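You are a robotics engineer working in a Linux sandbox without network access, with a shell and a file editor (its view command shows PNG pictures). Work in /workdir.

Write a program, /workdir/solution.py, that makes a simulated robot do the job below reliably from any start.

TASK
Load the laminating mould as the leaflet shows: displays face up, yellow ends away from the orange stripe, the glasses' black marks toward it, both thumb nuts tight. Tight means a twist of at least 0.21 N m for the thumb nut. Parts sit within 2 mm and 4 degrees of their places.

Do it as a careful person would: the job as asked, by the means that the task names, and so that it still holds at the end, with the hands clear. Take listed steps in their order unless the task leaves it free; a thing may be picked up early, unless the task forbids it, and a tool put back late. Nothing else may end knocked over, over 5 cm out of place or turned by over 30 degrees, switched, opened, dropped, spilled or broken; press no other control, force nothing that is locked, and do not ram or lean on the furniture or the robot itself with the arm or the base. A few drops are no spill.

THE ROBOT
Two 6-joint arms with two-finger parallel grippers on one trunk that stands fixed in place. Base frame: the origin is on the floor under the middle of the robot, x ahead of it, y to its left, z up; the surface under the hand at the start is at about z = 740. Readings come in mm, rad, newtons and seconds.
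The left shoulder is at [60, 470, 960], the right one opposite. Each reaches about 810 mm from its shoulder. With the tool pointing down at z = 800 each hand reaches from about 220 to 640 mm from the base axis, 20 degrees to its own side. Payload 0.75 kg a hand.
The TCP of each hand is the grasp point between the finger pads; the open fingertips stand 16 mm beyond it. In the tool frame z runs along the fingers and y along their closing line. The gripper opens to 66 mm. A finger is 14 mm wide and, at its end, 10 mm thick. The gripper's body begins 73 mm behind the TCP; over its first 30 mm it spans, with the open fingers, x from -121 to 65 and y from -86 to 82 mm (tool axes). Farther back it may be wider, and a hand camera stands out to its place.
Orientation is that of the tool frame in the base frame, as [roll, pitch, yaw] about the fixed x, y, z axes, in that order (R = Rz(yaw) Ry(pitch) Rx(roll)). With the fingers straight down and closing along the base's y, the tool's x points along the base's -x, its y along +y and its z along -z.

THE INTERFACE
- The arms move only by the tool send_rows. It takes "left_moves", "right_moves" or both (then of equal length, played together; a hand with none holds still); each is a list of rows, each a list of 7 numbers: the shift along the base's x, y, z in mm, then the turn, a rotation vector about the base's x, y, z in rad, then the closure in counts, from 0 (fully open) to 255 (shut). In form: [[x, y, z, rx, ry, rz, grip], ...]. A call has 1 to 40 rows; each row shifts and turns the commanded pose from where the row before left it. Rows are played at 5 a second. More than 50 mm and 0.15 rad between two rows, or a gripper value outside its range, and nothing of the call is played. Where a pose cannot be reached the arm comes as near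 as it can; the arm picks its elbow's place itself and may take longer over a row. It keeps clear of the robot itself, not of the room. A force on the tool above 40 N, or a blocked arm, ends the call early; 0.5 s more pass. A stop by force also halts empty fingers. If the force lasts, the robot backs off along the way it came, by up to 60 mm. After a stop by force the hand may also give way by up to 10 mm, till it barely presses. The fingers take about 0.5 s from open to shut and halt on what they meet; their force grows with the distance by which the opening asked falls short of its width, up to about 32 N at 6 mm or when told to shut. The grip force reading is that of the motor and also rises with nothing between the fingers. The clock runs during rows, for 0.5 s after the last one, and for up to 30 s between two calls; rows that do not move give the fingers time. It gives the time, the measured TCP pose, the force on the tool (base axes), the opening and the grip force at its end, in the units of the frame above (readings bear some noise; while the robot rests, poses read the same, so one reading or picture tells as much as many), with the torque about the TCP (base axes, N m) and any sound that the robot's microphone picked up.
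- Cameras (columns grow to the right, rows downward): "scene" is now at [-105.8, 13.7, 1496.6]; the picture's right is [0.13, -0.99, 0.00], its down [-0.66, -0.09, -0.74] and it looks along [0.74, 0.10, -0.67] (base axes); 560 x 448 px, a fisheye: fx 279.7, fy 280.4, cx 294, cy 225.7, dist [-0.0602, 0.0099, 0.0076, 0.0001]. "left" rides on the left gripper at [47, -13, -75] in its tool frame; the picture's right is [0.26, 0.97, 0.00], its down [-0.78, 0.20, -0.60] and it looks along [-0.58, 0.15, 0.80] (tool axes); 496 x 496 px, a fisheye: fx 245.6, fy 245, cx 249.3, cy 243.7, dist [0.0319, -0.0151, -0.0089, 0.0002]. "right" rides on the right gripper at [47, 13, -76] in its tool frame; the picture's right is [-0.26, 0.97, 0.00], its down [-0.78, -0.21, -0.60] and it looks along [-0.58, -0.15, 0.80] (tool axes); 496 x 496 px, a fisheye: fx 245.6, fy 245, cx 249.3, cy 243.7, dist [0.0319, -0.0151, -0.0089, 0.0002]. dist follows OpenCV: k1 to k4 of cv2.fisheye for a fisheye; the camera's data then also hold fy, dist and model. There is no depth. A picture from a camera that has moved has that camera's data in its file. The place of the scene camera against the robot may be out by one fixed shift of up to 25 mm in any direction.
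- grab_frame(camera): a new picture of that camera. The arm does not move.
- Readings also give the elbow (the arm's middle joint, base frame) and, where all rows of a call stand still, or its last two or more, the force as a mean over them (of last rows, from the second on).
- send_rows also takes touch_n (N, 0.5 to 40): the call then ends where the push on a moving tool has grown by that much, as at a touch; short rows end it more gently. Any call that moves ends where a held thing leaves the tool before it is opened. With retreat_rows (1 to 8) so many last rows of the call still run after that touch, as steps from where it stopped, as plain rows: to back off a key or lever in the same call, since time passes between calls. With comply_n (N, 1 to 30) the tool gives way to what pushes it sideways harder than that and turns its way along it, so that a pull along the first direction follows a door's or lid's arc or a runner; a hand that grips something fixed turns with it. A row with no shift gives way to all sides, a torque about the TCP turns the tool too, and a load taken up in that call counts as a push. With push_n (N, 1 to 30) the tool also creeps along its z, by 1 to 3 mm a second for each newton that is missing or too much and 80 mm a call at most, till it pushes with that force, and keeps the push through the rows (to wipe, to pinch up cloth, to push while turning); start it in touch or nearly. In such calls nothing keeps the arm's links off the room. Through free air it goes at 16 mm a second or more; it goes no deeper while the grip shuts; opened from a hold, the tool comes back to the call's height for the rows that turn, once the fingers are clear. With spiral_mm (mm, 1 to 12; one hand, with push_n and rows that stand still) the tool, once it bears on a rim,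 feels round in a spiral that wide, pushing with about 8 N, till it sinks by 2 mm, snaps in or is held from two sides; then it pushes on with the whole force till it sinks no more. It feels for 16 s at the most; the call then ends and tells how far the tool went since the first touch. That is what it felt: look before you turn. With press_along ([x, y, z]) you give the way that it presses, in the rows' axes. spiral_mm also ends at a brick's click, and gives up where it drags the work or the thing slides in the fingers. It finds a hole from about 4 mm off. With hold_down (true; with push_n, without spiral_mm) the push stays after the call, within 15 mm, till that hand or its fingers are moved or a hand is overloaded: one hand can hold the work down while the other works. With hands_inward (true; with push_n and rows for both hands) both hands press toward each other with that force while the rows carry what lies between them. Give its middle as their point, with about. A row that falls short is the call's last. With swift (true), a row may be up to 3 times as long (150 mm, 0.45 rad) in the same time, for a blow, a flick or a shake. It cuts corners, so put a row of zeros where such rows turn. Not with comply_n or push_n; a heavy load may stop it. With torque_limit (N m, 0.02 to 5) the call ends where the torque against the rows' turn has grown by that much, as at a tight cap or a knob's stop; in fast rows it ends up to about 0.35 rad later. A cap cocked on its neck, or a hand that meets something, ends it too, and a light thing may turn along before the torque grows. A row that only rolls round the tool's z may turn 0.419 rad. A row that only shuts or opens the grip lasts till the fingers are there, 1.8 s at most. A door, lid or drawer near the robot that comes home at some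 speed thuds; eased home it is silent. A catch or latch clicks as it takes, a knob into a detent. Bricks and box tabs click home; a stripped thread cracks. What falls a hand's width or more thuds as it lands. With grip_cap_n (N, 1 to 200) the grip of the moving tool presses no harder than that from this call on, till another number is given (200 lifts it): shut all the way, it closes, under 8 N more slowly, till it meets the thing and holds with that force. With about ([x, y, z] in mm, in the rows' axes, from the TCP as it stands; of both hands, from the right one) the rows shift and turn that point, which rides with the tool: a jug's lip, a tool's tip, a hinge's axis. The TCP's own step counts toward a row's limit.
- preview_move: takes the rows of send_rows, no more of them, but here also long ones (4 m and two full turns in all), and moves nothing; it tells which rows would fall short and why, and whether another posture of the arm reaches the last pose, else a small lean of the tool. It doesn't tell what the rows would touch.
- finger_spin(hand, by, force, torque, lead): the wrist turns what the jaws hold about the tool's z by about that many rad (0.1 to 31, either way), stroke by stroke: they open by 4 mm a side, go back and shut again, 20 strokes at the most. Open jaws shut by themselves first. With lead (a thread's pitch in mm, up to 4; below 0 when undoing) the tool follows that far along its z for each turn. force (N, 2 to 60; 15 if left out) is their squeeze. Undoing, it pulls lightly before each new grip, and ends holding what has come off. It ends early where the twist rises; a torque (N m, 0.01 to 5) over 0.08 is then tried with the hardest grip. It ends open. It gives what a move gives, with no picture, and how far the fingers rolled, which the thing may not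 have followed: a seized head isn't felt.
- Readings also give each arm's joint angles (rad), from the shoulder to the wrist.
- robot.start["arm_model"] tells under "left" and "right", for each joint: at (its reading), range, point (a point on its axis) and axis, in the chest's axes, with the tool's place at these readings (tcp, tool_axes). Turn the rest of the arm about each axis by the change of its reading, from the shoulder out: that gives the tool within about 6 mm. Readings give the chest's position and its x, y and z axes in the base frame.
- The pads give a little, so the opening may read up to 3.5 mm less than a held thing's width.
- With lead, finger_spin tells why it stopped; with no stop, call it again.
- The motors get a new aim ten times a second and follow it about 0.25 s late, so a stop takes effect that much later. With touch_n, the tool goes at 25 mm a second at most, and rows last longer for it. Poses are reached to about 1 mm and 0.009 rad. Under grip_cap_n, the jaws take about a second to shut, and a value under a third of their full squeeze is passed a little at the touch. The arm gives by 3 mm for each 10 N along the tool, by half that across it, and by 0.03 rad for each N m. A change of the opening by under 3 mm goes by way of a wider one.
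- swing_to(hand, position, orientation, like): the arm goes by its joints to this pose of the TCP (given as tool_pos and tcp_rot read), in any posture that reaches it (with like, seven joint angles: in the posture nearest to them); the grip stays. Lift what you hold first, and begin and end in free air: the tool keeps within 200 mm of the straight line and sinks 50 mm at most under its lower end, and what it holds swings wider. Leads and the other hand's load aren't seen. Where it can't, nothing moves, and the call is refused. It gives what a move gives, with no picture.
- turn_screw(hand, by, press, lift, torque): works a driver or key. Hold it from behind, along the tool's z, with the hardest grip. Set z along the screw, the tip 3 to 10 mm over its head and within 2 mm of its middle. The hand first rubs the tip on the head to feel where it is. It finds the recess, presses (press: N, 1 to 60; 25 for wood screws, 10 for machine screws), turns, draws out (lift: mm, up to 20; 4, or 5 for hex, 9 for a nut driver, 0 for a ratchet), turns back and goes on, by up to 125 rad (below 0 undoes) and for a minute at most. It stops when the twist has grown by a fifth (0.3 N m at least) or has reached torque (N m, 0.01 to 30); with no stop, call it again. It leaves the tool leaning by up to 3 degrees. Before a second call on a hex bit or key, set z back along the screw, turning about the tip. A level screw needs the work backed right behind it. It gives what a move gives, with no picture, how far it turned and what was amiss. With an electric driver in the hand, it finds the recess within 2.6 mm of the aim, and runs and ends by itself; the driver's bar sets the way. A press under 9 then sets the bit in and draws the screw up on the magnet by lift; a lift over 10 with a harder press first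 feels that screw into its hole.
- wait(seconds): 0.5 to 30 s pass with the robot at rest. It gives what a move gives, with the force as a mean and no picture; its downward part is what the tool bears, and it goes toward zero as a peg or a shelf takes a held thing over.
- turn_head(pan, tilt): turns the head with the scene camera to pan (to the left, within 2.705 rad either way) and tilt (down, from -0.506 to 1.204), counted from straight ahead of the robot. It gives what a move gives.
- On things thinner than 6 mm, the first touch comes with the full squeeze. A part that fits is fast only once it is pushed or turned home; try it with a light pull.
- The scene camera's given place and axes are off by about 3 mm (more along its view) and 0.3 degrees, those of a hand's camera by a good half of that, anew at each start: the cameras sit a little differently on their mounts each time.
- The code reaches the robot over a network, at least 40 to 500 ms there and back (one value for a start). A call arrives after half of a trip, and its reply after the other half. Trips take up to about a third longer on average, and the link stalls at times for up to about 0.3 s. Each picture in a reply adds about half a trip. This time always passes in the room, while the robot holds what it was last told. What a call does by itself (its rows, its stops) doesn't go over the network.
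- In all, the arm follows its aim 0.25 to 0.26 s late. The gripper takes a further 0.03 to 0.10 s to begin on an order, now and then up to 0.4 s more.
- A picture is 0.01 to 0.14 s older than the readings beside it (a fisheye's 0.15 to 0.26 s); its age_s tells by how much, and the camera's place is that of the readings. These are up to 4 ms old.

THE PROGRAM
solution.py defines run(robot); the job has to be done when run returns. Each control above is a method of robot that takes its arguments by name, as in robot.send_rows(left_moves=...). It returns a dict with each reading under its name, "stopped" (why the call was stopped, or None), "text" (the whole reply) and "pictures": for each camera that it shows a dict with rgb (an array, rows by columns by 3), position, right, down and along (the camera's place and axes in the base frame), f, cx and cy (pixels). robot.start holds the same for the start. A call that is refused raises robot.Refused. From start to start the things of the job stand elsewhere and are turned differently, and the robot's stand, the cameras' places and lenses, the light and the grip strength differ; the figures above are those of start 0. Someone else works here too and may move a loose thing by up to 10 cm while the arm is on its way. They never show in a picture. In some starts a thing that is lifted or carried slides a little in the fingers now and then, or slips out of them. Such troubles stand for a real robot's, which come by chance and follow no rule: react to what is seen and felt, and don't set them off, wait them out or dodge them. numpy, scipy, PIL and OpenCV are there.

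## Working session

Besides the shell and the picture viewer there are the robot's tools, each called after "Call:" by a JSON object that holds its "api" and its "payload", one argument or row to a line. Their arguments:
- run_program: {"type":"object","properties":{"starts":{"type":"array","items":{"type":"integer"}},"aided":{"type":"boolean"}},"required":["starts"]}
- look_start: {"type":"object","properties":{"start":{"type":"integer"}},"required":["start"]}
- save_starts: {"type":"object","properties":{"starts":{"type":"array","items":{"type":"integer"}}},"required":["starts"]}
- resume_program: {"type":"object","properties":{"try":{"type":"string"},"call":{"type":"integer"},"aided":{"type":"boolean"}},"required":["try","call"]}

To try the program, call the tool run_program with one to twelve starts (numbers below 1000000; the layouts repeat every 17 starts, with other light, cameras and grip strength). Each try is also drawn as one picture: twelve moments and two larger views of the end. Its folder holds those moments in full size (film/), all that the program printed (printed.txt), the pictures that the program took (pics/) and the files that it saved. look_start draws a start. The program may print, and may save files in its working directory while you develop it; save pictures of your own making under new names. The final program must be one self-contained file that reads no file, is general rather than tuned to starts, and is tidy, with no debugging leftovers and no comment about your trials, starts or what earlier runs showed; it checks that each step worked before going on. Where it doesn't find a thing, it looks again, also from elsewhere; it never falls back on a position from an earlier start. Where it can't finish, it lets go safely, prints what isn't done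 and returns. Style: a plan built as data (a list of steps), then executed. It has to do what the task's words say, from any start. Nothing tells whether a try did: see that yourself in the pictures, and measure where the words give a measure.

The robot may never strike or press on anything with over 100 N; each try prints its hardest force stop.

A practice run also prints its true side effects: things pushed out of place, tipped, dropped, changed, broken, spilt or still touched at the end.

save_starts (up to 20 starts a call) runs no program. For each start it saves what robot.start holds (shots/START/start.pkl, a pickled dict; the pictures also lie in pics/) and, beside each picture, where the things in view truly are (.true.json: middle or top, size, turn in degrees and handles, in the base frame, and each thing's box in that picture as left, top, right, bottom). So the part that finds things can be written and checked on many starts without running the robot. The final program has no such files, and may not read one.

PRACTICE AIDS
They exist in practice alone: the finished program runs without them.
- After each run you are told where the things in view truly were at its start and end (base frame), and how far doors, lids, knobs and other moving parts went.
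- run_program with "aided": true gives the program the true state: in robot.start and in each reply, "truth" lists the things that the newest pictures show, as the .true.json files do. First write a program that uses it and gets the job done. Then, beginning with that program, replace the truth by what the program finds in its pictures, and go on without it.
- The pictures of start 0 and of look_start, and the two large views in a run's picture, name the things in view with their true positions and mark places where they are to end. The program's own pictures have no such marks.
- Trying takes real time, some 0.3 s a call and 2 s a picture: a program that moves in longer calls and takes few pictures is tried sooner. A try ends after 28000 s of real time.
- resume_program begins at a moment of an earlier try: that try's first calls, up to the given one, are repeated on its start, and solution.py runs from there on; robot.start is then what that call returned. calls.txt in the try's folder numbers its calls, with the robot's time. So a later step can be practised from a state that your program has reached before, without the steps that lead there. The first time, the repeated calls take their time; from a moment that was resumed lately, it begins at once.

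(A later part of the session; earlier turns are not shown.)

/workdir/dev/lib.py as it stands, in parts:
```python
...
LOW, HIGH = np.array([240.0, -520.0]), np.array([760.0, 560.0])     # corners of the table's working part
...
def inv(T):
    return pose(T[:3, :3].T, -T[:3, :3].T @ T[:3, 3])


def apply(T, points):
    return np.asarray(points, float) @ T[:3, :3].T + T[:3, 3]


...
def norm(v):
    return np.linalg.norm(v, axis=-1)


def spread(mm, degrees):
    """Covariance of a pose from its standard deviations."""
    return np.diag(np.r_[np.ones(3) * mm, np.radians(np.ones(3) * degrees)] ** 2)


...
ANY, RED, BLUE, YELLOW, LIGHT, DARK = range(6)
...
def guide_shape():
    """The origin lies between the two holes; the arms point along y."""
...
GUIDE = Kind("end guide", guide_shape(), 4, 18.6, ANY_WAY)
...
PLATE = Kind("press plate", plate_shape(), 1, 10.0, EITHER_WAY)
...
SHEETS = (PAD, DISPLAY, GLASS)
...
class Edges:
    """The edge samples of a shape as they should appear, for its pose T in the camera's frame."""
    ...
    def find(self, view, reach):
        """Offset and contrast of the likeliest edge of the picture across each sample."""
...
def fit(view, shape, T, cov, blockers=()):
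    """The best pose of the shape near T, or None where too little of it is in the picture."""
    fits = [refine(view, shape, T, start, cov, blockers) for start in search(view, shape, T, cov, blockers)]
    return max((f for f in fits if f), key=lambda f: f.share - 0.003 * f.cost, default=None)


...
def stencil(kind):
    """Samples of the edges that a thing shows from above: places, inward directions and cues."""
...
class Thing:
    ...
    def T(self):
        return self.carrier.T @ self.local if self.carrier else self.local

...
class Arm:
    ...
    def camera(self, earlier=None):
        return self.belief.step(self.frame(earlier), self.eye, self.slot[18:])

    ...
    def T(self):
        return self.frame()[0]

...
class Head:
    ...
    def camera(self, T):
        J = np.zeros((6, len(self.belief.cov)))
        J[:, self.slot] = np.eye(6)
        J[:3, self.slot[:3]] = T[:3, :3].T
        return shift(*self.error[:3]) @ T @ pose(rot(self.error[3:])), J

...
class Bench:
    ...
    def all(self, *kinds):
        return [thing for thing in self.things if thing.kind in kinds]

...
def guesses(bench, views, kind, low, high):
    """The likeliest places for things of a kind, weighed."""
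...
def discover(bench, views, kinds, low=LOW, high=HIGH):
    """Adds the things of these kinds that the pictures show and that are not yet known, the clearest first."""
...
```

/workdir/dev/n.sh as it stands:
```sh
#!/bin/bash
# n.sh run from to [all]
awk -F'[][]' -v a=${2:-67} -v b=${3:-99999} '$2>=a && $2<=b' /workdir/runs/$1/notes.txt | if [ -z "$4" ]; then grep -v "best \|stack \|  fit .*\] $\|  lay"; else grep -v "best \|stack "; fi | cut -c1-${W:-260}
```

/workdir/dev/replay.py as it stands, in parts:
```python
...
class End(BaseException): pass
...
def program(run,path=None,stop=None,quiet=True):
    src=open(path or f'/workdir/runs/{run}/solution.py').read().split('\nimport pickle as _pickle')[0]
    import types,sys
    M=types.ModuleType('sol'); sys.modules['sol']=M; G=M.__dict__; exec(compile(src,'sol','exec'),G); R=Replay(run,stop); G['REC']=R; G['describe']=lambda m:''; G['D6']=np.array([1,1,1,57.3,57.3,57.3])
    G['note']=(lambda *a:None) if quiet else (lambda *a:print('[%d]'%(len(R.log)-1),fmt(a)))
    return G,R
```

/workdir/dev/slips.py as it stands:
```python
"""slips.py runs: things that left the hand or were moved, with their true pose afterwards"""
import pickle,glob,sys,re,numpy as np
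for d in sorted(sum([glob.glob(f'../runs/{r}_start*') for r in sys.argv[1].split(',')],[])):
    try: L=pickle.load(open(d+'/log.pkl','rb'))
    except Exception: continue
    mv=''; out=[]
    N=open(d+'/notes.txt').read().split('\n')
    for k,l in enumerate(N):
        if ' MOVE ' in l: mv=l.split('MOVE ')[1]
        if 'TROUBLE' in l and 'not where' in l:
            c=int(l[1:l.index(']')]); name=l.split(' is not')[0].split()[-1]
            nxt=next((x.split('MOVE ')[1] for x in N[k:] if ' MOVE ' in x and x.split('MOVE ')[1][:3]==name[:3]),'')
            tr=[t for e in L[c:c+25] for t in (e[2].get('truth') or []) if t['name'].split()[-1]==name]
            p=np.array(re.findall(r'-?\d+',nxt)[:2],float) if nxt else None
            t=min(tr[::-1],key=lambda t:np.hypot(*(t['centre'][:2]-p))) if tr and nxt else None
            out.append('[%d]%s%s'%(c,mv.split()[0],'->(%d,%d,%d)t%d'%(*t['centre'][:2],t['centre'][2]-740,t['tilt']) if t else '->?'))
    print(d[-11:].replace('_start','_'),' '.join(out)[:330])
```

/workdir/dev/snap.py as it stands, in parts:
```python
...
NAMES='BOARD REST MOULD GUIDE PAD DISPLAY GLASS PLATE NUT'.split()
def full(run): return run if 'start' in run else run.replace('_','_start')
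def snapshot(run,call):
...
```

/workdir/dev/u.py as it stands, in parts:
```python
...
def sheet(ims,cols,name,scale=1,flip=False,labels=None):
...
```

```bash
cd /workdir/dev; export OMP_NUM_THREADS=1 OPENBLAS_NUM_THREADS=1; cat replay.py; cat cache.py; cat rec.py; cat build.py
```

```text
"""usage: from replay import *; S=load_solution(path); S['_run'](Replay(run))"""
import pickle,glob,numpy as np
class End(BaseException): pass
class Replay:
    Refused=type('Refused',(Exception,),{})
    def __init__(s,run,stop=None,strict=True):
        s.full=pickle.load(open(f'/workdir/runs/{run}/log.pkl','rb')); s.start=s.full[0][2]; s.log=s.full[:1]; s.stop=stop or len(s.full); s.strict=strict
    def __getattr__(s,name):
        def call(**kw):
            n=len(s.log)
            if n>=s.stop: raise End()
            e=s.full[n]
            if s.strict and (e[0]!=name or set(kw)!=set(e[1])): print('diverged at',n,name,list(kw),e[0],list(e[1])); raise End()
            s.log.append(e); return e[2]
        return call
def fmt(a): return ' '.join(np.array2string(x,precision=2,suppress_small=True,max_line_width=200) if isinstance(x,np.ndarray) else '%.2f'%x if isinstance(x,float) else str(x) for x in a)
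def program(run,path=None,stop=None,quiet=True):
    src=open(path or f'/workdir/runs/{run}/solution.py').read().split('\nimport pickle as _pickle')[0]
    import types,sys
    M=types.ModuleType('sol'); sys.modules['sol']=M; G=M.__dict__; exec(compile(src,'sol','exec'),G); R=Replay(run,stop); G['REC']=R; G['describe']=lambda m:''; G['D6']=np.array([1,1,1,57.3,57.3,57.3])
    G['note']=(lambda *a:None) if quiet else (lambda *a:print('[%d]'%(len(R.log)-1),fmt(a)))
    return G,R
"""cached survey states: B,scene,views=load_state(i)"""
import pickle,glob,sys,time,numpy as np
import lib
from lib import *
from replay import Replay,End,fmt
lib.note=lambda *a:None
KINDS=[BOARD,REST,MOULD,GUIDE,PAD,DISPLAY,GLASS,PLATE,NUT]
class P(pickle.Pickler):
    def persistent_id(s,o):
        if isinstance(o,Replay): return ('robot',)
        for k in KINDS:
            if o is k: return ('kind',k.name)
            if o is k.shape: return ('shape',k.name)
class U(pickle.Unpickler):
    def persistent_load(s,p):
        if p[0]=='robot': return None
        k=[k for k in KINDS if k.name==p[1]][0]
        return k if p[0]=='kind' else k.shape
def run_of(i): return glob.glob(f'/workdir/runs/01[12]_start{i}')[0].split('/')[-1]
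def load_state(i):
    S=U(open(f'/workdir/cache/{i}.pkl','rb')).load()
    for v in [S[1]]+S[2]+S[3]: v.known_ridges={}
    for t in S[0].things: t.under=[]; t.ends=0.0; t.fresh=False; t.misses=0
    return S
if __name__=='__main__':
  for i in map(int,sys.argv[1:]):
    t=time.process_time(); R=Replay(run_of(i)); B=Bench(R); v=find_mould(B); cv=[]
    for a in B.arms: cv+=calibrate(B,a)
    B.board=overview(B,v,BOARD,np.array([600.0, -600.0]), np.array([900.0, 600.0]), (-1.72, -1.42))
    V=B.survey(LOW,HIGH)
    truth={}
    for n,kw,r in R.full:
        for x in r.get('truth',[]): truth[(x['name'],tuple(x['centre']))]=x
    for a in B.arms: a.reply=None
    P(open(f'/workdir/cache/{i}.pkl','wb')).dump((B,v,cv,V,list(truth.values()))); print(i,len(cv),len(V),round(time.process_time()-t,1))

import pickle as _pickle, time as _time, traceback as _tb
D6=np.array([1,1,1,57.3,57.3,57.3])
def describe(m):
    t=m.thing; s=t.kind.name.split()[-1][:3]+'(%d,%d,%.1f)'%tuple(t.T[:3,3]-[0,0,740])+m.arm.hand[0].upper()+('*' if t.fresh else '')+('H' if t.carrier is m.arm else '')
    if isinstance(m,Shove): d=(t.T@m.to); return s+' SHOVE%.1f[%d,%d] l%.2f p%d,%d'%(m.risk,*(d[:2,3]-t.T[:2,3]),np.arcsin((t.T@m.tools[0])[2,0]),*apply(m.tools[0],[0,0,TIP])[:2])
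    H=m.hold.after; lean=np.arcsin(H[2,0]); sk=np.degrees(norm(between(m.hold.before,H)[3:])); p=apply(H,[0,0,TIP])
    return s+' %.1f/%.1f'%(m.hold.risk,m.risk)+(' l%.2f'%lean if abs(lean)>.01 else '')+(' s%d'%sk if sk>1 else '')+(' r%.2f'%H[2,1] if abs(H[2,1])>.01 else '')+' p%d,%d,%d'%tuple(p)+(' >' if not m.final else ' =')+'(%d,%d,%d)'%tuple(m.to[:3,3]-[0,0,740])
class _Rec:
    def __init__(s,robot): s.robot=robot; s.start=robot.start; s.Refused=robot.Refused; s.old=[]; s.resume(); s.log=[('start',{},s.start)]
    done=0
    def flush(s):
        with open('log.stream','ab') as f:
            for e in s.log[s.done:]: _pickle.dump(e,f)
        s.done=len(s.log); s.log[:-1]=[None]*(len(s.log)-1)
    def resume(s):
        if s.start['time']>1:
            run,call=open('/workdir/dev/resume.txt').read().split()
            s.old=_pickle.load(open(f'/workdir/runs/{run}/log.pkl','rb'))[:int(call)+1]; s.start=s.old[0][2]
    def __getattr__(s,name):
        def call(**kw):
            if len(s.log)<len(s.old):
                e=s.old[len(s.log)]; assert e[0]==name and set(e[1])==set(kw),('diverged',len(s.log),name,e[0]); s.log.append(e); return e[2]
            s.flush(); r=getattr(s.robot,name)(**kw); s.log.append((name,kw,r))
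            if r.get('stopped') or 'out of reach' in r.get('text','') or 'sound' in r.get('text',''): note('!!',name,r.get('stopped'),[l for l in r['text'].split('\n') if 'reach' in l or 'sound' in l])
            return r
        return call
_run=run
_notes=open('notes.txt','w')
REC=None
def note(*a):
    _notes.write('[%d] '%(len(REC.log)-1)+' '.join(np.array2string(x,precision=2,suppress_small=True,max_line_width=200) if isinstance(x,np.ndarray) else '%.2f'%x if isinstance(x,(float,np.floating)) else str(x) for x in a)+'\n'); _notes.flush()
_sight=Bench.sight
def _sight2(s,view,thing,least=0.5):
    out=_sight(s,view,thing,least); e=REC.log[-1]
    if e[0]=='grab_frame' and view.rgb is np.asarray(e[2]['pictures'][e[1]['camera']]['rgb']):
        e[2].update(cam=view.camera()[0],things=[(t.kind.name,t.T) for t in s.things if t.kind is not BOARD])
    return out
Bench.sight=_sight2
def run(robot):
    global REC
    REC=_Rec(robot)
    try: _run(REC)
    except Exception: print(_tb.format_exc()[-900:])
    finally: REC.flush(); import resource; note('END cpu',_time.process_time(),'rss',resource.getrusage(0).ru_maxrss//1024)
import glob,sys
parts=[open(f).read() for f in sorted(glob.glob('/workdir/src/[0-8]*.py'))]
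open('/workdir/dev/lib.py','w').write(''.join(parts))
if len(sys.argv)>1:
    open('/workdir/solution.py','w').write(''.join(parts)+''.join(open(f).read() for f in sys.argv[1:]))
```

```bash
cd /workdir/dev; export OMP_NUM_THREADS=1 OPENBLAS_NUM_THREADS=1; cat > sv.py <<'E'
"""sv.py RUN...: stores the bench and views just before the guides are sought (call 1 in the cache name)"""
import pickle,sys,numpy as np
from replay import *
from snap import NAMES,full
for run in sys.argv[1:]:
    run=full(run)
    G,R=program(run); 
    class P(pickle.Pickler):
        def persistent_id(s,o):
            if isinstance(o,Replay): return ('robot',)
            for n in NAMES:
                k=G[n]
                if o is k: return ('kind',n)
                if o is k.shape: return ('shape',n)
                if hasattr(k,'tracked') and o is k.tracked: return ('tracked',n)
    def d2(bench,views,kinds,*a,_d=G['discover']):
        if G['BOARD'] in kinds and len(views)>1:
            truth={}
            for n,kw,r in R.log:
                for x in r.get('truth',[]): truth[(x['name'],tuple(np.round(x['centre'])))]=x
            for v in views: v.known_ridges={}
            for a in bench.arms: a.reply=None
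            bench.views=views; bench.truth=list(truth.values()); P(open(f'/workdir/cache/s_{run}_1.pkl','wb')).dump(bench); print('saved views',run,len(R.log),len(truth)); raise End()
        return _d(bench,views,kinds,*a)
    G['discover']=d2
    try: G['run'](R)
    except End: pass
    del G,R
E
ls ../runs | grep -E "^02[013]" | tr '\n' ' '; (python sv.py $(ls ../runs | grep -E "^023") > /tmp/a.txt 2>&1 &  python sv.py $(ls ../runs | grep -E "^021") > /tmp/b.txt 2>&1; wait); cat /tmp/a.txt /tmp/b.txt | cut -c1-200
```

```text
020_start17 020_start19 020_start20 020_start21 020_start22 020_start23 020_start24 020_start25 021_start18 021_start26 021_start27 021_start28 021_start29 021_start30 021_start31 021_start32 021_start33 021_start34 021_start39 021_start42 023_start40 023_start41 023_start43 023_start44 023_start46 023_start47 023_start48 023_start49 023_start50 023_start59 saved views 023_start40 65 21
saved views 023_start41 67 22
saved views 023_start43 66 23
saved views 023_start44 66 24
saved views 023_start46 66 24
saved views 023_start47 65 25
saved views 023_start48 66 22
saved views 023_start49 64 24
saved views 023_start50 70 24
saved views 023_start59 65 22
saved views 021_start18 70 25
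saved views 021_start26 74 24
saved views 021_start27 75 22
saved views 021_start28 67 23
saved views 021_start29 66 23
Traceback (most recent call last):
  File "/workdir/dev/sv.py", line 7, in <module>
    G,R=program(run);
        ~~~~~~~^^^^^
  File "/workdir/dev/replay.py", line 20, in program
    M=types.ModuleType('sol'); sys.modules['sol']=M; G=M.__dict__; exec(compile(src,'sol','exec'),G); R=Replay(run,stop); G['REC']=R; G['describe']=lambda m:''; G['D6']=np.array([1,1,1,57.3,57.3,57.3]
                                                                                                        ~~~~~~^^^^^^^^^^
  File "/workdir/dev/replay.py", line 7, in __init__
    s.full=pickle.load(open(f'/workdir/runs/{run}/log.pkl','rb')); s.start=s.full[0][2]; s.log=s.full[:1]; s.stop=stop or len(s.full); s.strict=strict
                       ~~~~^^^^^^^^^^^^^^^^^^^^^^^^^^^^^^^^^^^^^
FileNotFoundError: [Errno 2] No such file or directory: '/workdir/runs/021_start30/log.pkl'
```

```bash
cd /workdir/dev; export OMP_NUM_THREADS=1 OPENBLAS_NUM_THREADS=1; ls ../runs/02[01]*/log.pkl | cut -d/ -f3 | tr '\n' ' '; (python sv.py $(ls ../runs/020*/log.pkl | cut -d/ -f3) > /tmp/a.txt 2>&1 &  python sv.py $(ls ../runs/021_start{3,4}*/log.pkl | cut -d/ -f3) > /tmp/b.txt 2>&1; wait); cat /tmp/a.txt /tmp/b.txt | cut -c1-100; python - <<'E'
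from snap import snapshot
b=snapshot('023_50',1)
for x in b.truth: print({k:v for k,v in x.items() if k in('name','centre','yaw_deg','turn','size')})
print(b.truth[0].keys())
E
```

```text
020_start17 020_start19 020_start20 020_start21 020_start22 020_start23 020_start24 020_start25 021_start18 021_start26 021_start27 021_start28 021_start29 021_start32 021_start33 021_start34 021_start39 021_start42 saved views 020_start17 64 21
saved views 020_start19 65 23
saved views 020_start20 65 25
saved views 020_start21 65 22
saved views 020_start22 67 21
saved views 020_start23 65 21
saved views 020_start24 66 22
saved views 020_start25 66 21
saved views 021_start32 66 23
saved views 021_start33 65 23
saved views 021_start34 64 21
saved views 021_start39 71 21
saved views 021_start42 64 21
{'name': 'laminating mould', 'centre': [380.0, 25.0, 766.0], 'size': [240.0, 170.0, 53.0]}
{'name': 'end guide', 'centre': [301.0, -177.0, 751.0], 'size': [74.0, 28.0, 22.0]}
{'name': 'end guide', 'centre': [443.0, -147.0, 751.0], 'size': [74.0, 28.0, 22.0]}
{'name': 'end guide', 'centre': [589.0, -216.0, 751.0], 'size': [74.0, 28.0, 22.0]}
{'name': 'end guide', 'centre': [507.0, -272.0, 751.0], 'size': [74.0, 28.0, 22.0]}
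{'name': 'silicone pad', 'centre': [609.0, 433.0, 745.0], 'size': [58.0, 126.0, 4.0]}
{'name': 'silicone pad', 'centre': [547.0, 73.0, 755.0], 'size': [58.0, 126.0, 4.0]}
{'name': 'bare display', 'centre': [627.0, -35.0, 752.0], 'size': [58.0, 126.0, 2.0]}
{'name': 'bare display', 'centre': [636.0, 187.0, 750.0], 'size': [58.0, 126.0, 2.0]}
{'name': 'cover glass', 'centre': [562.0, 147.0, 753.0], 'size': [58.0, 126.0, 1.0]}
{'name': 'cover glass', 'centre': [632.0, 111.0, 752.0], 'size': [58.0, 126.0, 1.0]}
{'name': 'press plate', 'centre': [385.0, 325.0, 759.0], 'size': [236.0, 124.0, 38.0]}
{'name': 'thumb nut', 'centre': [651.0, -225.0, 748.0], 'size': [30.0, 30.0, 16.0]}
{'name': 'thumb nut', 'centre': [440.0, -209.0, 748.0], 'size': [30.0, 30.0, 16.0]}
{'name': 'battery cell', 'centre': [345.0, -405.0, 743.0], 'size': [24.0, 54.0, 6.0]}
{'name': 'main board', 'centre': [435.0, -405.0, 743.0], 'size': [32.0, 26.0, 6.0]}
{'name': 'battery cell', 'centre': [345.0, -470.0, 743.0], 'size': [24.0, 54.0, 6.0]}
{'name': 'earpiece', 'centre': [425.0, -470.0, 743.0], 'size': [16.0, 8.0, 5.0]}
{'name': 'sheet rest', 'centre': [576.0, 157.0, 745.0], 'size': [516.0, 110.0, 11.0]}
{'name': 'zoom camera', 'centre': [505.0, -365.0, 744.0], 'size': [12.0, 12.0, 7.0]}
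{'name': 'mould leaflet', 'centre': [830.0, 59.0, 873.0], 'size': [420.0, 193.0, 265.0]}
{'name': 'wide camera', 'centre': [505.0, -415.0, 744.0], 'size': [15.0, 15.0, 7.0]}
{'name': 'front camera', 'centre': [505.0, -470.0, 743.0], 'size': [9.0, 9.0, 5.0]}
{'name': 'copper shield lid', 'centre': [585.0, -542.0, 753.0], 'size': [22.0, 17.0, 5.0]}
dict_keys(['name', 'centre', 'size', 'yaw', 'tilt', 'foot_top_z'])
```

```bash
cd /workdir/dev; export OMP_NUM_THREADS=1 OPENBLAS_NUM_THREADS=1; cat > t60.py <<'E'
"""t60.py variant runs...: scores of true and false guesses for a kind"""
import sys,glob,copy,numpy as np,lib
from lib import *
from snap import snapshot
lib.note=lambda *a:None
def variant(name):
    base=guide_shape()
    M=lib.MIXES
    if name=='light': return base
    if name=='any': base.cue=np.where(base.cue==LIGHT,ANY,base.cue); return base
    lib.MIXES=np.vstack([M[:6],eval(name)]).astype(np.float32); base.cue=np.where(base.cue==LIGHT,6,base.cue); return base
runs=sys.argv[2:] or [f.split('s_')[1][:-6] for f in sorted(glob.glob('../cache/s_*_1.pkl'))]
names=sys.argv[1].split(';')
for run in runs:
    b=snapshot(run,1); views=b.views
    tr=[np.array(x['centre'][:2]) for x in b.truth if x['name']=='end guide']
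    for k in ([PLATE],SHEETS): discover(b,views,k)
    out=run[-2:]
    for name in names:
        GUIDE.shape=variant(name) if name!='any' else guide_shape(); stencil.cache_clear()
        for v in views: v.known_ridges={}
        if name=='any':
            stencil(GUIDE); GUIDE.shape=variant(name)
        g=guesses(b,views,GUIDE,LOW,HIGH)
        def near(x,c): return norm(apply(x.T,[0,7,0])[:2]-c)<16
        t=[max([x.score for x in g if near(x,c)],default=0) for c in tr]
        f=max([x.score for x in g if all(norm(x.T[:2,3]-c)>40 for c in tr)],default=0)
        out+=' | %d %s f%.2f'%(len(t),' '.join('%.2f'%x for x in sorted(t)[:2]),f)
    print(out,flush=True)
E
R=$(ls ../cache/s_*_1.pkl | sed 's/.*s_//; s/_1.pkl//'); A=$(echo $R | cut -d' ' -f1-14); B=$(echo $R | cut -d' ' -f15-); V='light;any;[-0.5,0,1.2];[-1,0,1.5]'; time (python t60.py "$V" $A > /tmp/a.txt 2>&1 & python t60.py "$V" $B > /tmp/b.txt 2>&1; wait); cat /tmp/a.txt /tmp/b.txt | cut -c1-200
```

```text
Still running in the background as job /tmp/bash_jobs.1000/7a79dd476b34 (pid 12785).
```

```bash
cat /tmp/a.txt /tmp/b.txt | cut -c1-200; cd /workdir/dev; W=135 ./n.sh 023_start46 385 440 | cut -c1-135
```

```text
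17 | 4 0.55 0.55 f0.35 | 4 0.56 0.58 f0.47 | 4 0.55 0.56 f0.34 | 4 0.55 0.56 f0.34
19 | 4 0.65 0.65 f0.41 | 4 0.66 0.70 f0.46 | 4 0.64 0.66 f0.40 | 4 0.63 0.66 f0.39
20 | 4 0.64 0.64 f0.42 | 4 0.67 0.69 f0.53 | 4 0.64 0.65 f0.42 | 4 0.63 0.64 f0.41
21 | 4 0.54 0.54 f0.34 | 4 0.56 0.56 f0.42 | 4 0.54 0.55 f0.36 | 4 0.53 0.54 f0.35
22 | 4 0.51 0.58 f0.36 | 4 0.52 0.59 f0.40 | 4 0.51 0.58 f0.35 | 4 0.50 0.57 f0.35
23 | 4 0.63 0.65 f0.42 | 4 0.65 0.68 f0.49 | 4 0.62 0.65 f0.41 | 4 0.62 0.64 f0.41
24 | 4 0.60 0.63 f0.38 | 4 0.61 0.64 f0.45 | 4 0.59 0.64 f0.38 | 4 0.58 0.64 f0.39
25 | 4 0.50 0.54 f0.34 | 4 0.51 0.55 f0.39 | 4 0.51 0.54 f0.31 | 4 0.52 0.54 f0.31
18 | 4 0.56 0.57 f0.41 | 4 0.57 0.59 f0.44 | 4 0.56 0.58 f0.33 | 4 0.55 0.58 f0.34
26 | 4 0.58 0.61 f0.43 | 4 0.63 0.64 f0.50 | 4 0.57 0.60 f0.43 | 4 0.56 0.60 f0.44
27 | 4 0.60 0.68 f0.40 | 4 0.64 0.69 f0.49 | 4 0.60 0.67 f0.39 | 4 0.60 0.67 f0.38
28 | 4 0.55 0.55 f0.41 | 4 0.57 0.57 f0.45 | 4 0.55 0.55 f0.41 | 4 0.55 0.55 f0.27
33 | 4 0.63 0.66 f0.37 | 4 0.65 0.68 f0.50 | 4 0.62 0.66 f0.39 | 4 0.61 0.66 f0.39
34 | 4 0.61 0.63 f0.36 | 4 0.63 0.66 f0.44 | 4 0.62 0.64 f0.37 | 4 0.62 0.64 f0.35
39 | 4 0.67 0.68 f0.47 | 4 0.68 0.68 f0.52 | 4 0.67 0.68 f0.46 | 4 0.67 0.67 f0.45
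42 | 4 0.61 0.66 f0.45 | 4 0.62 0.67 f0.51 | 4 0.61 0.66 f0.44 | 4 0.61 0.66 f0.44
40 | 4 0.61 0.61 f0.44 | 4 0.64 0.65 f0.54 | 4 0.61 0.61 f0.42 | 4 0.61 0.61 f0.36
41 | 4 0.57 0.61 f0.40 | 4 0.59 0.63 f0.46 | 4 0.57 0.62 f0.42 | 4 0.57 0.62 f0.42
43 | 4 0.57 0.58 f0.48 | 4 0.61 0.61 f0.52 | 4 0.57 0.58 f0.47 | 4 0.57 0.58 f0.47
44 | 4 0.57 0.62 f0.38 | 4 0.59 0.63 f0.45 | 4 0.57 0.62 f0.37 | 4 0.57 0.62 f0.37
46 | 4 0.60 0.61 f0.39 | 4 0.62 0.64 f0.45 | 4 0.60 0.62 f0.41 | 4 0.61 0.62 f0.32
47 | 4 0.65 0.67 f0.44 | 4 0.67 0.69 f0.51 | 4 0.64 0.68 f0.43 | 4 0.63 0.68 f0.43
48 | 4 0.56 0.57 f0.43 | 4 0.58 0.58 f0.50 | 4 0.56 0.57 f0.47 | 4 0.56 0.56 f0.46
49 | 4 0.59 0.68 f0.40 | 4 0.61 0.69 f0.44 | 4 0.59 0.67 f0.39 | 4 0.59 0.67 f0.38
[386] seat glass [ 0.23 -0.19  1.1   0.13 -0.27 -0.05] [0.35 1.37]
[386] MOVE pla(336,324,-0.1)L 0.0/0.2 p0,0,17 =(365,29,31)
[389] MOVE pla(335,324,-0.2)L* 0.0/0.2 p0,0,17 =(365,29,31)
[392] settled 0.69
[393] down 0 [ 1.41 -0.03 -0.18  0.07  0.47 -0.32] [0.7, -0.7, -2.7]
[394] closed 19.60 32.60 [ 1.4   0.04 -0.18 -0.14  0.42 -0.15]
[396] in hand 19.60 [-0.04 -1.98  0.14 -0.46 -0.13 -0.24] 0.00
[396] MOVE pla(335,324,33.7)LH 0.0/0.2 p0,1,16 =(365,29,31)
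[397] !! send_rows stopped in row 9 (left hand): the held thing left the tool; the commanded pose is now the measured one []
[397] TROUBLE the press plate is not where it should be
[407] on top [0.82 0.36 0.3 ] [346.86 303.47 739.97]
[407] MOVE pla(346,303,-0.0)L 0.0/0.2 p0,0,17 =(365,29,31)
[409] MOVE pla(346,303,-0.1)L* 0.0/0.2 p0,0,17 =(365,29,31)
[415] settled 0.84
[416] down 0 [ 0.93  0.44  1.52 -0.29  0.31  0.28] [0.8, -0.7, -2.3]
[417] closed 19.70 33.50 [-0.34  0.    1.7  -0.14 -0.12  0.28]
[419]   fit press plate share 0.88 sup 916 cost 51.68 [ -0.1    1.66 -15.58   0.05   0.09   0.07] BAD
[419] in hand 19.70 [ -0.1    1.67 -15.53   0.05   0.09   0.07] 0.00
[419] MOVE pla(341,306,16.4)LH 0.0/0.2 p0,-1,32 =(365,29,31)
[420] !! send_rows stopped in row 40 (left hand): the held thing left the tool; the commanded pose is now the measured one []
[420] TROUBLE the press plate is not where it should be
[424]   fit mould share 0.25 sup 222 cost 1.34 [ 0.17  0.65  0.27  0.12  0.01 -0.12] BAD
[426]   fit mould share 0.34 sup 320 cost 1.75 [ 0.67 -0.68 -0.86  0.01  0.09 -0.06] BAD
[430] on top [] None
[432]   fit mould share 0.48 sup 352 cost 6.16 [-0.31 -1.41  1.38 -0.16  0.2   0.  ] BAD
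[434]   fit mould share 0.20 sup 116 cost 0.71 [0.07 0.04 0.88 0.03 0.   0.09] BAD
[436]   fit mould share 0.29 sup 187 cost 2.78 [ 1.04 -0.77 -1.77 -0.04 -0.01 -0.08] BAD
[440] on top [0.53 0.49] [576.59  17.05 733.36]
```

```bash
cd /workdir/dev; export OMP_NUM_THREADS=1 OPENBLAS_NUM_THREADS=1; for r in 020 021 023; do grep -c "left the tool" ../runs/${r}_*/notes.txt | sed 's/..\/runs\///; s/\/notes.txt//' | tr '\n' ' '; echo; done; python slips.py 023 | cut -c1-170; python v2.py 023_46:419-430 raw
```

```text
020_start17:1 020_start19:0 020_start20:0 020_start21:1 020_start22:1 020_start23:2 020_start24:1 020_start25:0 
021_start18:2 021_start26:2 021_start27:2 021_start28:5 021_start29:1 021_start30:0 021_start31:0 021_start32:0 021_start33:1 021_start34:0 021_start39:0 021_start42:0 
023_start40:2 023_start41:0 023_start43:1 023_start44:0 023_start46:4 023_start47:1 023_start48:1 023_start49:1 023_start50:0 023_start59:0 
023_40 [243]dis(665,294,15.5)LH->(371,-51,34)t4 [408]nut(312,8,64.4)LH->(344,58,49)t0
023_41 [396]nut(340,-28,53.2)RH->(366,48,49)t0
023_43 [180]pad(324,74,27.6)L*->(588,271,11)t8 [223]dis(493,-45,12.2)R*->(495,-159,20)t2
023_44 
023_46 [76]gui(315,-188,29.7)RH->(318,-129,11)t0 [300]dis(551,363,28.3)LH->(538,340,10)t7 [397]pla(335,324,33.7)LH->(346,306,19)t0 [420]pla(341,306,16.4)LH->?
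023_47 [357]gla(486,88,10.3)L*->(490,94,9)t9
023_48 [290]dis(507,-23,8.1)R*->(504,-20,12)t10 [444]pla(394,-75,50.3)RH->?
023_49 [245]dis(591,181,10.9)L*->(593,181,12)t0
023_50 
023_59 
```

View /workdir/pics/a.png

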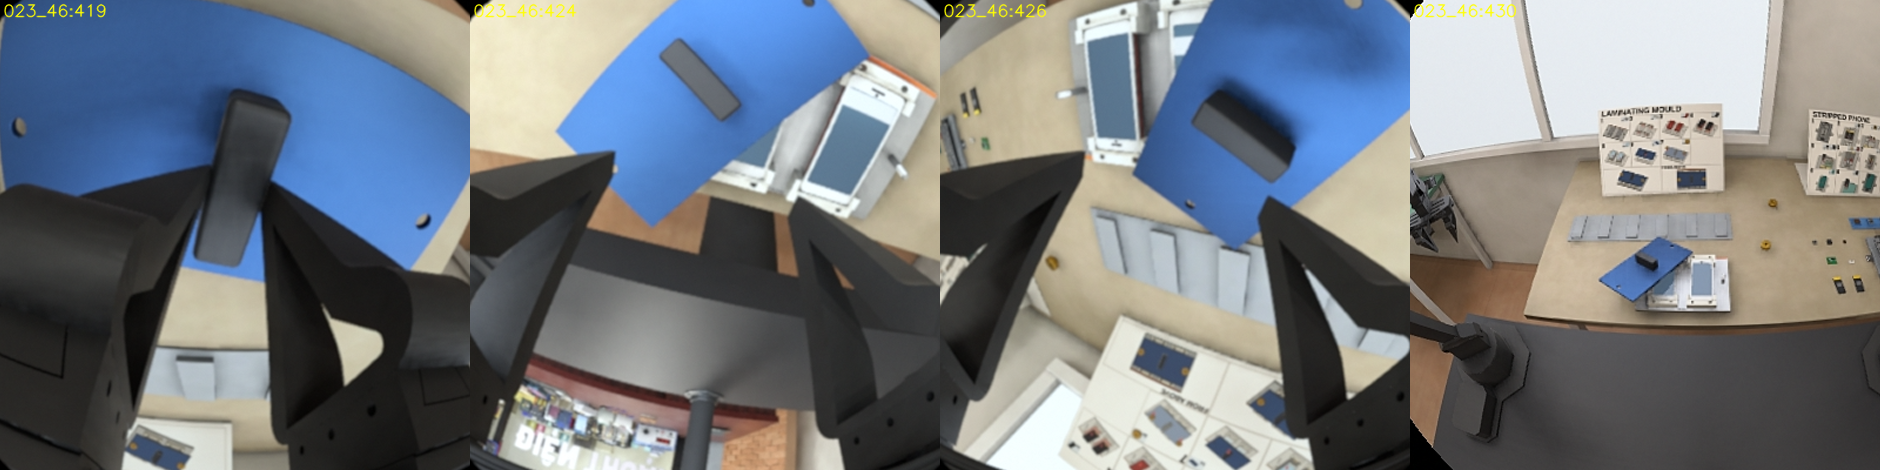

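```bash
cd /workdir; cat src/70_holds.py src/72_routes.py
```

```text
# ---------------------------------------------------------------- ways to hold a thing

@dataclass
class Grip:
    """How a kind of thing is held."""
    width: float            # between the fingers
    force: float            # N
    press: float            # how much deeper than its hold the hand is sent
    release: float          # the opening at which it is let go
    drop: float             # how high over its place in the mould it is let go, to slide home on the pins or guides
    aside: float = 1.7      # how far to the side of that it may then be,
    above: float = 4.5      # and how far above
    seat: tuple = (2.2, 2.8)    # how far to the side of its place and above it the pictures may show it in the end


GRIPS = {GUIDE: Grip(14.2, 20, 0, 22, 10, 1.9), PLATE: Grip(19.4, 40, 0, 34, 1, 3.4, 6.5, (3.2, 3.2)),
         NUT: Grip(29.8, 15, 0, OPEN, 0, 3.0, 1.7, (3.0, 2.5)), PAD: Grip(58, 10, 2.5, OPEN, 8, seat=(2.5, 3.5)),
         DISPLAY: Grip(58, 10, 2.5, OPEN, 5, seat=(2.2, 3.3)), GLASS: Grip(58, 10, 2.5, OPEN, 3.5, seat=(2.2, 2.4))}
LEANS = (0, -0.15, 0.15, -0.3, 0.3, -0.45, 0.45, -0.6, -0.74, -0.87)


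def tool_at(point, spin, lean):
    """The tool's pose with its fingertips' lowest edge at a point. Without spin the fingers close along y;
    they lean about that line, below 0 with the camera's side down."""
    R = turns(2, spin) @ turns(1, lean) @ DOWN
    return pose(R, np.array(point) - R @ [-7 * np.sign(lean), 0, TIP])


class Holds:
    """Poses of the tool in a thing's frame, before and after the jaws have turned the thing straight;
    the opening at which they come down, what they hold between them, and how risky each is."""

    def __init__(self, before, after, gap, width, risk):
        self.before, self.after, self.gap, self.width, self.risk = (np.array(a) for a in (before, after, gap, width, risk))

    def __getitem__(self, i):
        return Holds(self.before[i], self.after[i], self.gap[i], self.width[i], self.risk[i])


@functools.cache
def holds(kind, plain=False):
    """The ways to hold a kind of thing; the plain ones are those for a thing that lies clear of others."""
    found = []

    def offer(point, spins, gap, risk, skew=0.0, roll=0.0, width=GRIPS[kind].width):
        for spin, lean in itertools.product(spins, LEANS) if risk <= (0 if plain else 3.5) else ():
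            after = pose(turns(1, roll), (0, 0, -29 * abs(roll))) @ tool_at(point, spin, lean)
            before = shift(*point) @ flat(0, 0, 0, skew) @ inv(shift(*point)) @ after
            droop = (0.3 + abs(lean)) * abs(point[1]) / 4 * (kind in SHEETS and lean != 0)
            found.append((before, after, gap, width, risk + (8 if kind is PLATE else 1.6) * lean ** 2 + droop))

    along, across = (0, np.pi), (np.pi / 2, -np.pi / 2)
    if kind in SHEETS:
        for y, skew, roll in itertools.product((0, -10, 10, -20, 20, -32, 32), (0, -0.11, 0.11, -0.22, 0.22), (0, -0.06, 0.06, -0.12, 0.12)):
            offer((0, y, 0), across, OPEN, (y / 25) ** 2 + 40 * skew ** 2 + 80 * roll ** 2, skew, roll)
    elif kind is GUIDE:
        for x, z, gap, skew in itertools.product((0, -9, 9), (8, 12), (34, 24), (0, -0.3, 0.3, -0.6, 0.6)):
            if gap > 30 or not skew:
                offer((x, 0, z), along, gap + 15 * abs(skew), abs(x) / 25 + (z - 8) / 8 + (34 - gap) / 25 + 3 * skew ** 2, skew)
        for x, z, skew in itertools.product((-33.2, 33.2), (8, 12), (0, -0.3, 0.3)):
            offer((x, 7, z), along, 48, 2.6 + (z - 8) / 8 + 3 * skew ** 2, skew, width=28.1)
    elif kind is PLATE:
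        offer((0, 0, 17), across, 40, 0)
        offer((0, 0, 19), along, OPEN, 3.5, width=63.6)
    else:
        for gap in (46, 38):
            offer((0, 0, 6), np.arange(12) * np.pi / 6, gap, (46 - gap) / 25)
    return Holds(*zip(*found))


def reach(arm, tools, lift=28):
    """How risky it is to work at each pose of the tool: endless if it, or the place above it, is at the arm's limits."""
    outward = 4 * unit((tools[..., :3, 3] - arm.linkage.shoulder) * [1, 1, 0])
    low, high = (arm.solve(poses(tools[..., :3, :3], tools[..., :3, 3] + outward + [0, 0, up])) for up in (-3, lift))
    room = np.minimum(arm.linkage.room(low), arm.linkage.room(high))
    risk = 0.6 * np.exp(-np.maximum(room, 0) / 0.06) + 2.5 * near_trunk(tools)
    return np.where((room > 0) & (np.abs(high - low).max(-1) < 0.5), risk, np.inf)


class Surroundings:
    """What stands about a thing that is to be taken or put down."""

    def __init__(self, bench, thing, *without):
        others = [other for other in bench.things if other not in (thing, *without) and other.carrier not in bench.arms]
        self.thing, self.ground = thing, Ground(others)
        self.loose = Ground([other for other in others if other.kind not in (REST, MOULD) and other.carrier is None], 0)

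    def risk(self, arm, tools, gap, width):
        """How risky it is for the fingers to come down, or to open, at each pose of the tool."""
        risk = reach(arm, tools)
        if self.thing.kind is PLATE:
            risk += (np.maximum(norm((tools[..., :3, 3] - arm.linkage.shoulder)[..., :2]) - 560, 0) / 50) ** 2
        gap, width = np.broadcast_to(gap, risk.shape), np.broadcast_to(width, risk.shape)
        for opening, held in set(zip(gap[risk < np.inf], width[risk < np.inf])):
            chosen = (risk < np.inf) & (gap == opening) & (width == held)
            risk[chosen] += self.crowding(tools[chosen], opening, held)
        return risk

    def crowding(self, tools, gap, width):
        kind = self.thing.kind
        tips = fingertips(gap, width)
        near, wide = (self.ground.over(tools, tips, grow) for grow in (1, 3))
        hand = self.ground.over_hand(tools, gap) - GRIPS[kind].press
        risk = np.where(hand > 0, 0.5 * np.exp(-np.maximum(hand, 0) / 4), np.inf)
        if kind not in SHEETS:
            return np.where(near > -1, risk + 0.8 * (wide < 0) + 0.8 * (near < 0), np.inf)
        bite = kind.height + np.minimum(self.ground.over(tools, fingertips(width + 1), 1), near + 1.5)
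        risk += np.interp(bite, (0, 1, 3), (3, 0.5, 0)) + 1.0 * (kind.height + wide < -1.5)
        risk += np.interp(bite, (2.2, 3.5), (2, 0)) * np.abs(tools[:, 2, 0])
        on_another, kept_down = (self.loose.over(tools, both_fingers(np.array([[0, 0, TIP]]), span), 0) < 7 for span in (0, gap + 7))
        risk += 6 * (on_another & ~kept_down)       # the jaws would close on two sheets
        return np.where(bite > -0.2, risk + 2.0 * (self.loose.over(tools, tips, 2) < GRIPS[kind].press + 0.5), np.inf)

# ---------------------------------------------------------------- routes: which hand, which hold, and which stops on the way

STOP_RISK = 2.0


def free_spots(bench, around, count=350):
    """Poses in which the thing would stand firmly and clear of others: on the table, the sheet rest or the press plate."""
    kind, draw = around.thing.kind, bench.random.uniform
    places = np.c_[draw(LOW, HIGH, (6000, 2)), np.zeros(6000)]
    places = places[bench.top.bare(places) & (around.loose.height(places, 18) == 0)]
    spots, under = poses(turns(2, draw(-np.pi, np.pi, len(places))), places), skin(kind.shape)
    points = np.float32(under @ np.swapaxes(spots[:, :3, :3], 1, 2) + places[:, None])
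    spots[:, 2, 3] = z = (around.ground.height(points, 3) - under[:, 2]).max(1)
    touching = around.ground.height(points) - under[:, 2] > z[:, None] - 0.7
    firm = np.ones(len(spots), bool)
    for way in disc(0, 0, 1, 8):
        extent = under[:, :2] @ way
        firm &= np.where(touching, extent, 0).max(1) >= min(11, 0.9 * extent[under[:, 2] == 0].max())
    off_mould = Ground([bench.mould], 0).height(points, 12).max(1) == 0
    on_plate = (kind is NUT) & (np.abs(z - TABLE - 41) < 5)
    clear = bench.top.bare(points).all(1) & (around.loose.height(points, 18).max(1) == 0) & (off_mould | on_plate)
    return spots[firm & clear][:count]


def spots_across(bench, around):
    """Poses in which a sheet or the plate would lie crosswise on the mould, where both hands get at it."""
    ways = (-np.pi / 2, np.pi / 2)
    if around.thing.kind is PLATE:
        return np.array([bench.mould.T @ flat(x, 0, DECK + GUIDE.height, way) for x, way in lattice((-30, -15, 0, 15, 30), ways)])
    offered = lattice((-6, 0, 6), (-0.3, -0.15, 0, 0.15, 0.3), ways)
    return np.array([around.ground.resting(bench.mould.T @ flat(0, y, BED, skew + way), 25) for y, skew, way in offered])


@dataclass
class Leg:
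    """One carry: the hand, its hold, and where it puts the thing."""
    risk: float
    thing: Thing
    arm: Arm
    hold: Holds
    to: np.ndarray
    final: bool


class Routes:
    """The ways in which a thing can get to a goal, with up to two stops at which the hold or the hand is changed."""

    def __init__(self, bench, thing, *without):
        self.bench, self.thing, self.kind = bench, thing, thing.kind
        self.around = Surroundings(bench, thing, *without)
        self.plain = holds(self.kind, True)

    def spots(self):
        spots = free_spots(self.bench, self.around)
        return np.r_[spots, spots_across(self.bench, self.around)] if self.kind in (PLATE, *SHEETS) else spots

    def at_spots(self):
        return {arm: self.setting(arm, self.spots, self.plain) for arm in self.bench.arms}

    def setting(self, arm, places, held):
        """The risk of putting the thing down, for each place and each hold."""
        gap = np.minimum(GRIPS[self.kind].release - GRIPS[self.kind].width + held.width, OPEN)
        return self.around.risk(arm, places[:, None] @ held.after, gap, held.width)

    def finishing(self, arm, goals, held):
        """The same for the goals, where the hand should be upright: for a nut it has to be."""
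        lean = np.arccos(np.clip(-held.after[:, 2, 2], -1, 1))
        risk = self.setting(arm, shift(z=GRIPS[self.kind].drop) @ goals, held) + 2.5 * lean ** 2
        return np.where((lean > 0.12) & (self.kind is NUT), np.inf, risk)

    def remaining(self, goals):
        """For each spot, the risk of getting from it to a goal."""
        left = np.full(len(self.spots), np.inf)
        for _ in range(2):
            ways = []
            for arm, at in self.at_spots.items():
                onward = np.minimum(self.finishing(arm, goals, self.plain).min(0), (at + left[:, None]).min(0, initial=np.inf))
                ways.append((at + self.plain.risk + onward).min(1))
            left = STOP_RISK + np.minimum(*ways)
        return left

    def takings(self, arm):
        """The better holds in which a hand can take the thing where it lies, each with its whole risk."""
        offered = holds(self.kind)
        risk = offered.risk + self.around.risk(arm, self.thing.T @ offered.before, offered.gap, offered.width)
        risk += self.thing.misses * self.bench.random.uniform(0.5, 1.5, len(risk))
        order = np.argsort(risk)[:np.isfinite(risk).sum()]
        order = order[np.sort(np.unique(offered.after[order, :3, :3].round(3).reshape(len(order), 9), axis=0, return_index=True)[1])]
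        found = offered[order]
        found.risk = risk[order]
        return found

    def safest(self, arm, held, places, onward, final):
        risk = held.risk + onward + norm(places[:, None, :2, 3] - self.thing.T[:2, 3]) / 1500
        place, hold = np.unravel_index(risk.argmin(), risk.shape)
        return Leg(risk.min(), self.thing, arm, held[hold], places[place], final)

    def best(self, goals, aside=False):
        """The first leg of the best route, or None. With aside it ends at a stop, wherever the goals are."""
        carrier, legs, tipped = self.thing.carrier, [], False
        if carrier in self.bench.arms:
            held = inv(self.thing.local)
            tipped = norm(held[2, :3] - carrier.hold.after[2, :3]) > 0.11
            held[2, 3] -= min(apply(held, fingertips(carrier.gap))[:, 2].min(), 0)
            choices = {carrier: Holds([held], [held], [OPEN], [carrier.hold.width], [0.0])}
        else:
            choices = {arm: self.takings(arm) for arm in self.bench.arms}
        choices = {arm: held for arm, held in choices.items() if len(held.risk)}
        for arm, held in choices.items() if not aside else ():
            legs.append(self.safest(arm, held, goals, self.finishing(arm, goals, held) + 4 * tipped, True))
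        least = min((held.risk.min() for held in choices.values()), default=np.inf)
        if min((leg.risk for leg in legs), default=np.inf) > least + STOP_RISK + 0.5 and len(self.spots):
            left = np.minimum(self.remaining(goals), 50 if aside or carrier in self.bench.arms else np.inf)
            left[aside & (norm(self.spots[:, :2, 3] - self.bench.mould.T[:2, 3]) < 80)] = np.inf
            for arm, held in choices.items():
                legs.append(self.safest(arm, held, self.spots, self.setting(arm, shift(z=2) @ self.spots, held) + left[:, None], False))
        return min((leg for leg in legs if leg.risk < np.inf), key=lambda leg: leg.risk, default=None)
```

```bash
cd /workdir/dev; export OMP_NUM_THREADS=1 OPENBLAS_NUM_THREADS=1; cat /tmp/a.txt /tmp/b.txt | tail -5| cut -c1-200; grep -E "^(50|59|29|32)" /tmp/a.txt /tmp/b.txt; for r in 020 021; do python slips.py $r | cut -c1-330; done; cat slips.py
```

```text
47 | 4 0.65 0.67 f0.44 | 4 0.67 0.69 f0.51 | 4 0.64 0.68 f0.43 | 4 0.63 0.68 f0.43
48 | 4 0.56 0.57 f0.43 | 4 0.58 0.58 f0.50 | 4 0.56 0.57 f0.47 | 4 0.56 0.56 f0.46
49 | 4 0.59 0.68 f0.40 | 4 0.61 0.69 f0.44 | 4 0.59 0.67 f0.39 | 4 0.59 0.67 f0.38
50 | 4 0.36 0.40 f0.35 | 4 0.37 0.40 f0.44 | 4 0.38 0.41 f0.35 | 4 0.39 0.41 f0.35
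59 | 4 0.55 0.56 f0.34 | 4 0.55 0.57 f0.39 | 4 0.55 0.56 f0.33 | 4 0.55 0.57 f0.35
/tmp/a.txt:29 | 4 0.62 0.65 f0.44 | 4 0.63 0.67 f0.50 | 4 0.61 0.64 f0.43 | 4 0.61 0.64 f0.44
/tmp/a.txt:32 | 4 0.47 0.54 f0.41 | 4 0.49 0.56 f0.49 | 4 0.47 0.54 f0.40 | 4 0.47 0.54 f0.41
/tmp/b.txt:50 | 4 0.36 0.40 f0.35 | 4 0.37 0.40 f0.44 | 4 0.38 0.41 f0.35 | 4 0.39 0.41 f0.35
/tmp/b.txt:59 | 4 0.55 0.56 f0.34 | 4 0.55 0.57 f0.39 | 4 0.55 0.56 f0.33 | 4 0.55 0.57 f0.35
020_17 [70]gui(288,-280,0.2)R->(344,-228,39)t0 [644]nut(350,52,50.7)LH->?
020_19 
020_20 [157]gui(664,-92,-0.1)R->?
020_21 [110]gui(439,-164,-0.0)R->(327,-246,11)t0
020_22 [184]pad(595,243,26.7)LH->?
020_23 [110]gui(311,-336,-0.0)R->(307,-399,41)t0 [189]pad(621,365,23.2)LH->(537,198,14)t1 [345]dis(545,293,23.7)LH->(561,283,12)t0 [423]gla(360,-55,44.2)RH->? [582]None->?
020_24 [343]pla(342,269,-0.0)L->(355,367,19)t0
020_25 [361]pla(354,222,33.0)LH->? [367]pla(506,58,74.1)LH->? [432]pla(361,-86,53.5)RH->? [440]pla(252,-590,259.0)RH->? [448]pla(249,-592,258.0)RH->? [456]pla(249,-589,257.1)RH->? [464]pla(250,-589,257.7)RH->? [472]pla(248,-589,258.2)RH->?
021_18 [324]gla(554,180,27.5)LH->(476,118,25)t22 [360]pla(384,404,-0.1)L*->(377,408,19)t0
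021_26 [222]dis(321,-21,41.9)RH->(329,11,34)t5 [236]dis(322,13,32.9)L*->(332,12,34)t5
021_27 [323]gla(639,269,-0.3)L*->(641,263,13)t4
021_28 [161]pad(649,416,5.6)L->(704,440,2)t0 [174]pad(706,440,17.4)LH->(699,419,2)t0 [246]dis(513,148,31.4)LH->(514,149,11)t17 [276]gla(610,34,10.9)L*->(610,37,11)t11 [299]gla(610,34,10.8)L->(629,-2,11)t9 [313]gla(632,-1,23.6)RH->(625,-3,12)t10 [334]gla(624,-4,23.4)RH->(618,-6,13)t11
021_29 [198]dis(519,220,28.6)LH->?
021_32 
021_33 [227]dis(632,-27,11.0)R*->(627,-35,12)t0 [246]dis(631,-26,10.4)R*->(627,-35,12)t1 [275]dis(631,-28,10.8)R*->(626,-35,12)t0 [336]dis(631,-27,10.9)R*->(626,-35,12)t0
021_34 
021_39 
021_42 
"""slips.py runs: things that left the hand or were moved, with their true pose afterwards"""
import pickle,glob,sys,re,numpy as np
for d in sorted(sum([glob.glob(f'../runs/{r}_start*') for r in sys.argv[1].split(',')],[])):
    try: L=pickle.load(open(d+'/log.pkl','rb'))
    except Exception: continue
    mv=''; out=[]
    N=open(d+'/notes.txt').read().split('\n')
    for k,l in enumerate(N):
        if ' MOVE ' in l: mv=l.split('MOVE ')[1]
        if 'TROUBLE' in l and 'not where' in l:
            c=int(l[1:l.index(']')]); name=l.split(' is not')[0].split()[-1]
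            nxt=next((x.split('MOVE ')[1] for x in N[k:] if ' MOVE ' in x and x.split('MOVE ')[1][:3]==name[:3]),'')
            tr=[t for e in L[c:c+25] for t in (e[2].get('truth') or []) if t['name'].split()[-1]==name]
            p=np.array(re.findall(r'-?\d+',nxt)[:2],float) if nxt else None
            t=min(tr[::-1],key=lambda t:np.hypot(*(t['centre'][:2]-p))) if tr and nxt else None
            out.append('[%d]%s%s'%(c,mv.split()[0],'->(%d,%d,%d)t%d'%(*t['centre'][:2],t['centre'][2]-740,t['tilt']) if t else '->?'))
    print(d[-11:].replace('_start','_'),' '.join(out)[:330])
```

```bash
cd /workdir/dev; export OMP_NUM_THREADS=1 OPENBLAS_NUM_THREADS=1; cat u.py | head -40; cat > t61.py <<'E'
import sys,numpy as np,lib,cv2
from lib import *
from snap import snapshot
from u import sheet
ims=[];lab=[]
for run in sys.argv[1:]:
    b=snapshot(run,1); views=b.views
    tr=[np.array(x['centre'][:2]) for x in b.truth if x['name']=='end guide']
    g=guesses(b,views,GUIDE,LOW,HIGH)
    for c in tr[:2]:
        x=max([x for x in g if norm(apply(x.T,[0,7,0])[:2]-c)<16],key=lambda x:x.score)
        for v in x.views[:2]:
            T=inv(v.camera()[0])@x.T; f=fit(v,GUIDE.shape,T,spread(2,1)); e=Edges(v,GUIDE.shape,f.T)
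            off,con=e.find(v,1.5); s=con**2/(con**2+25)*np.exp(-off**2)
            m=e.pixels.mean(0).astype(int)-45; S=4
            im=cv2.resize(cv2.copyMakeBorder(v.rgb,50,50,50,50,0)[m[1]+50:m[1]+140,m[0]+50:m[0]+140],None,fx=S,fy=S,interpolation=cv2.INTER_CUBIC)
            for p,k in zip((e.pixels-m+0.5)*S-0.5,s): cv2.circle(im,tuple(np.rint(p).astype(int)),1,(int(255*(1-k)),int(200*k),0),-1)
            ims.append(im); lab.append('%s %.2f sh%.2f len%d'%(run,x.score,f.share,f.length))
sheet(ims,4,'a',labels=lab)
E
python t61.py 023_50 021_32 021_39
```

```text
import numpy as np, cv2, pickle
np.set_printoptions(precision=3, suppress=True, linewidth=200)
def load(run):
    import glob
    return pickle.load(open(glob.glob(f'/workdir/runs/{run}*/log.pkl')[0],'rb'))
def frames(log):
    out=[]; last=None
    for r in log:
        if 'time' in r: last=r
        for c,p in r['pictures'].items():
            out.append(dict(cam=c,pic=p,read=last,truth=r.get('truth')))
    return out
def sheet(ims,cols,name,scale=1,flip=False,labels=None):
    ims=[np.ascontiguousarray(im[::-1,::-1] if flip else im) for im in ims]
    if scale!=1: ims=[cv2.resize(im,None,fx=scale,fy=scale,interpolation=cv2.INTER_CUBIC if scale>1 else cv2.INTER_AREA) for im in ims]
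    H=max(i.shape[0] for i in ims); W=max(i.shape[1] for i in ims)
    rows=(len(ims)+cols-1)//cols
    o=np.zeros((rows*H,cols*W,3),np.uint8)
    for k,im in enumerate(ims):
        if im.ndim==2: im=np.dstack([im]*3)
        y,x=(k//cols)*H,(k%cols)*W
        o[y:y+im.shape[0],x:x+im.shape[1]]=im
        if labels is not None: cv2.putText(o,str(labels[k]),(x+3,y+16),0,0.55,(255,255,0),1,cv2.LINE_AA)
    cv2.imwrite('/workdir/pics/'+name+'.png',o[:,:,::-1])
```

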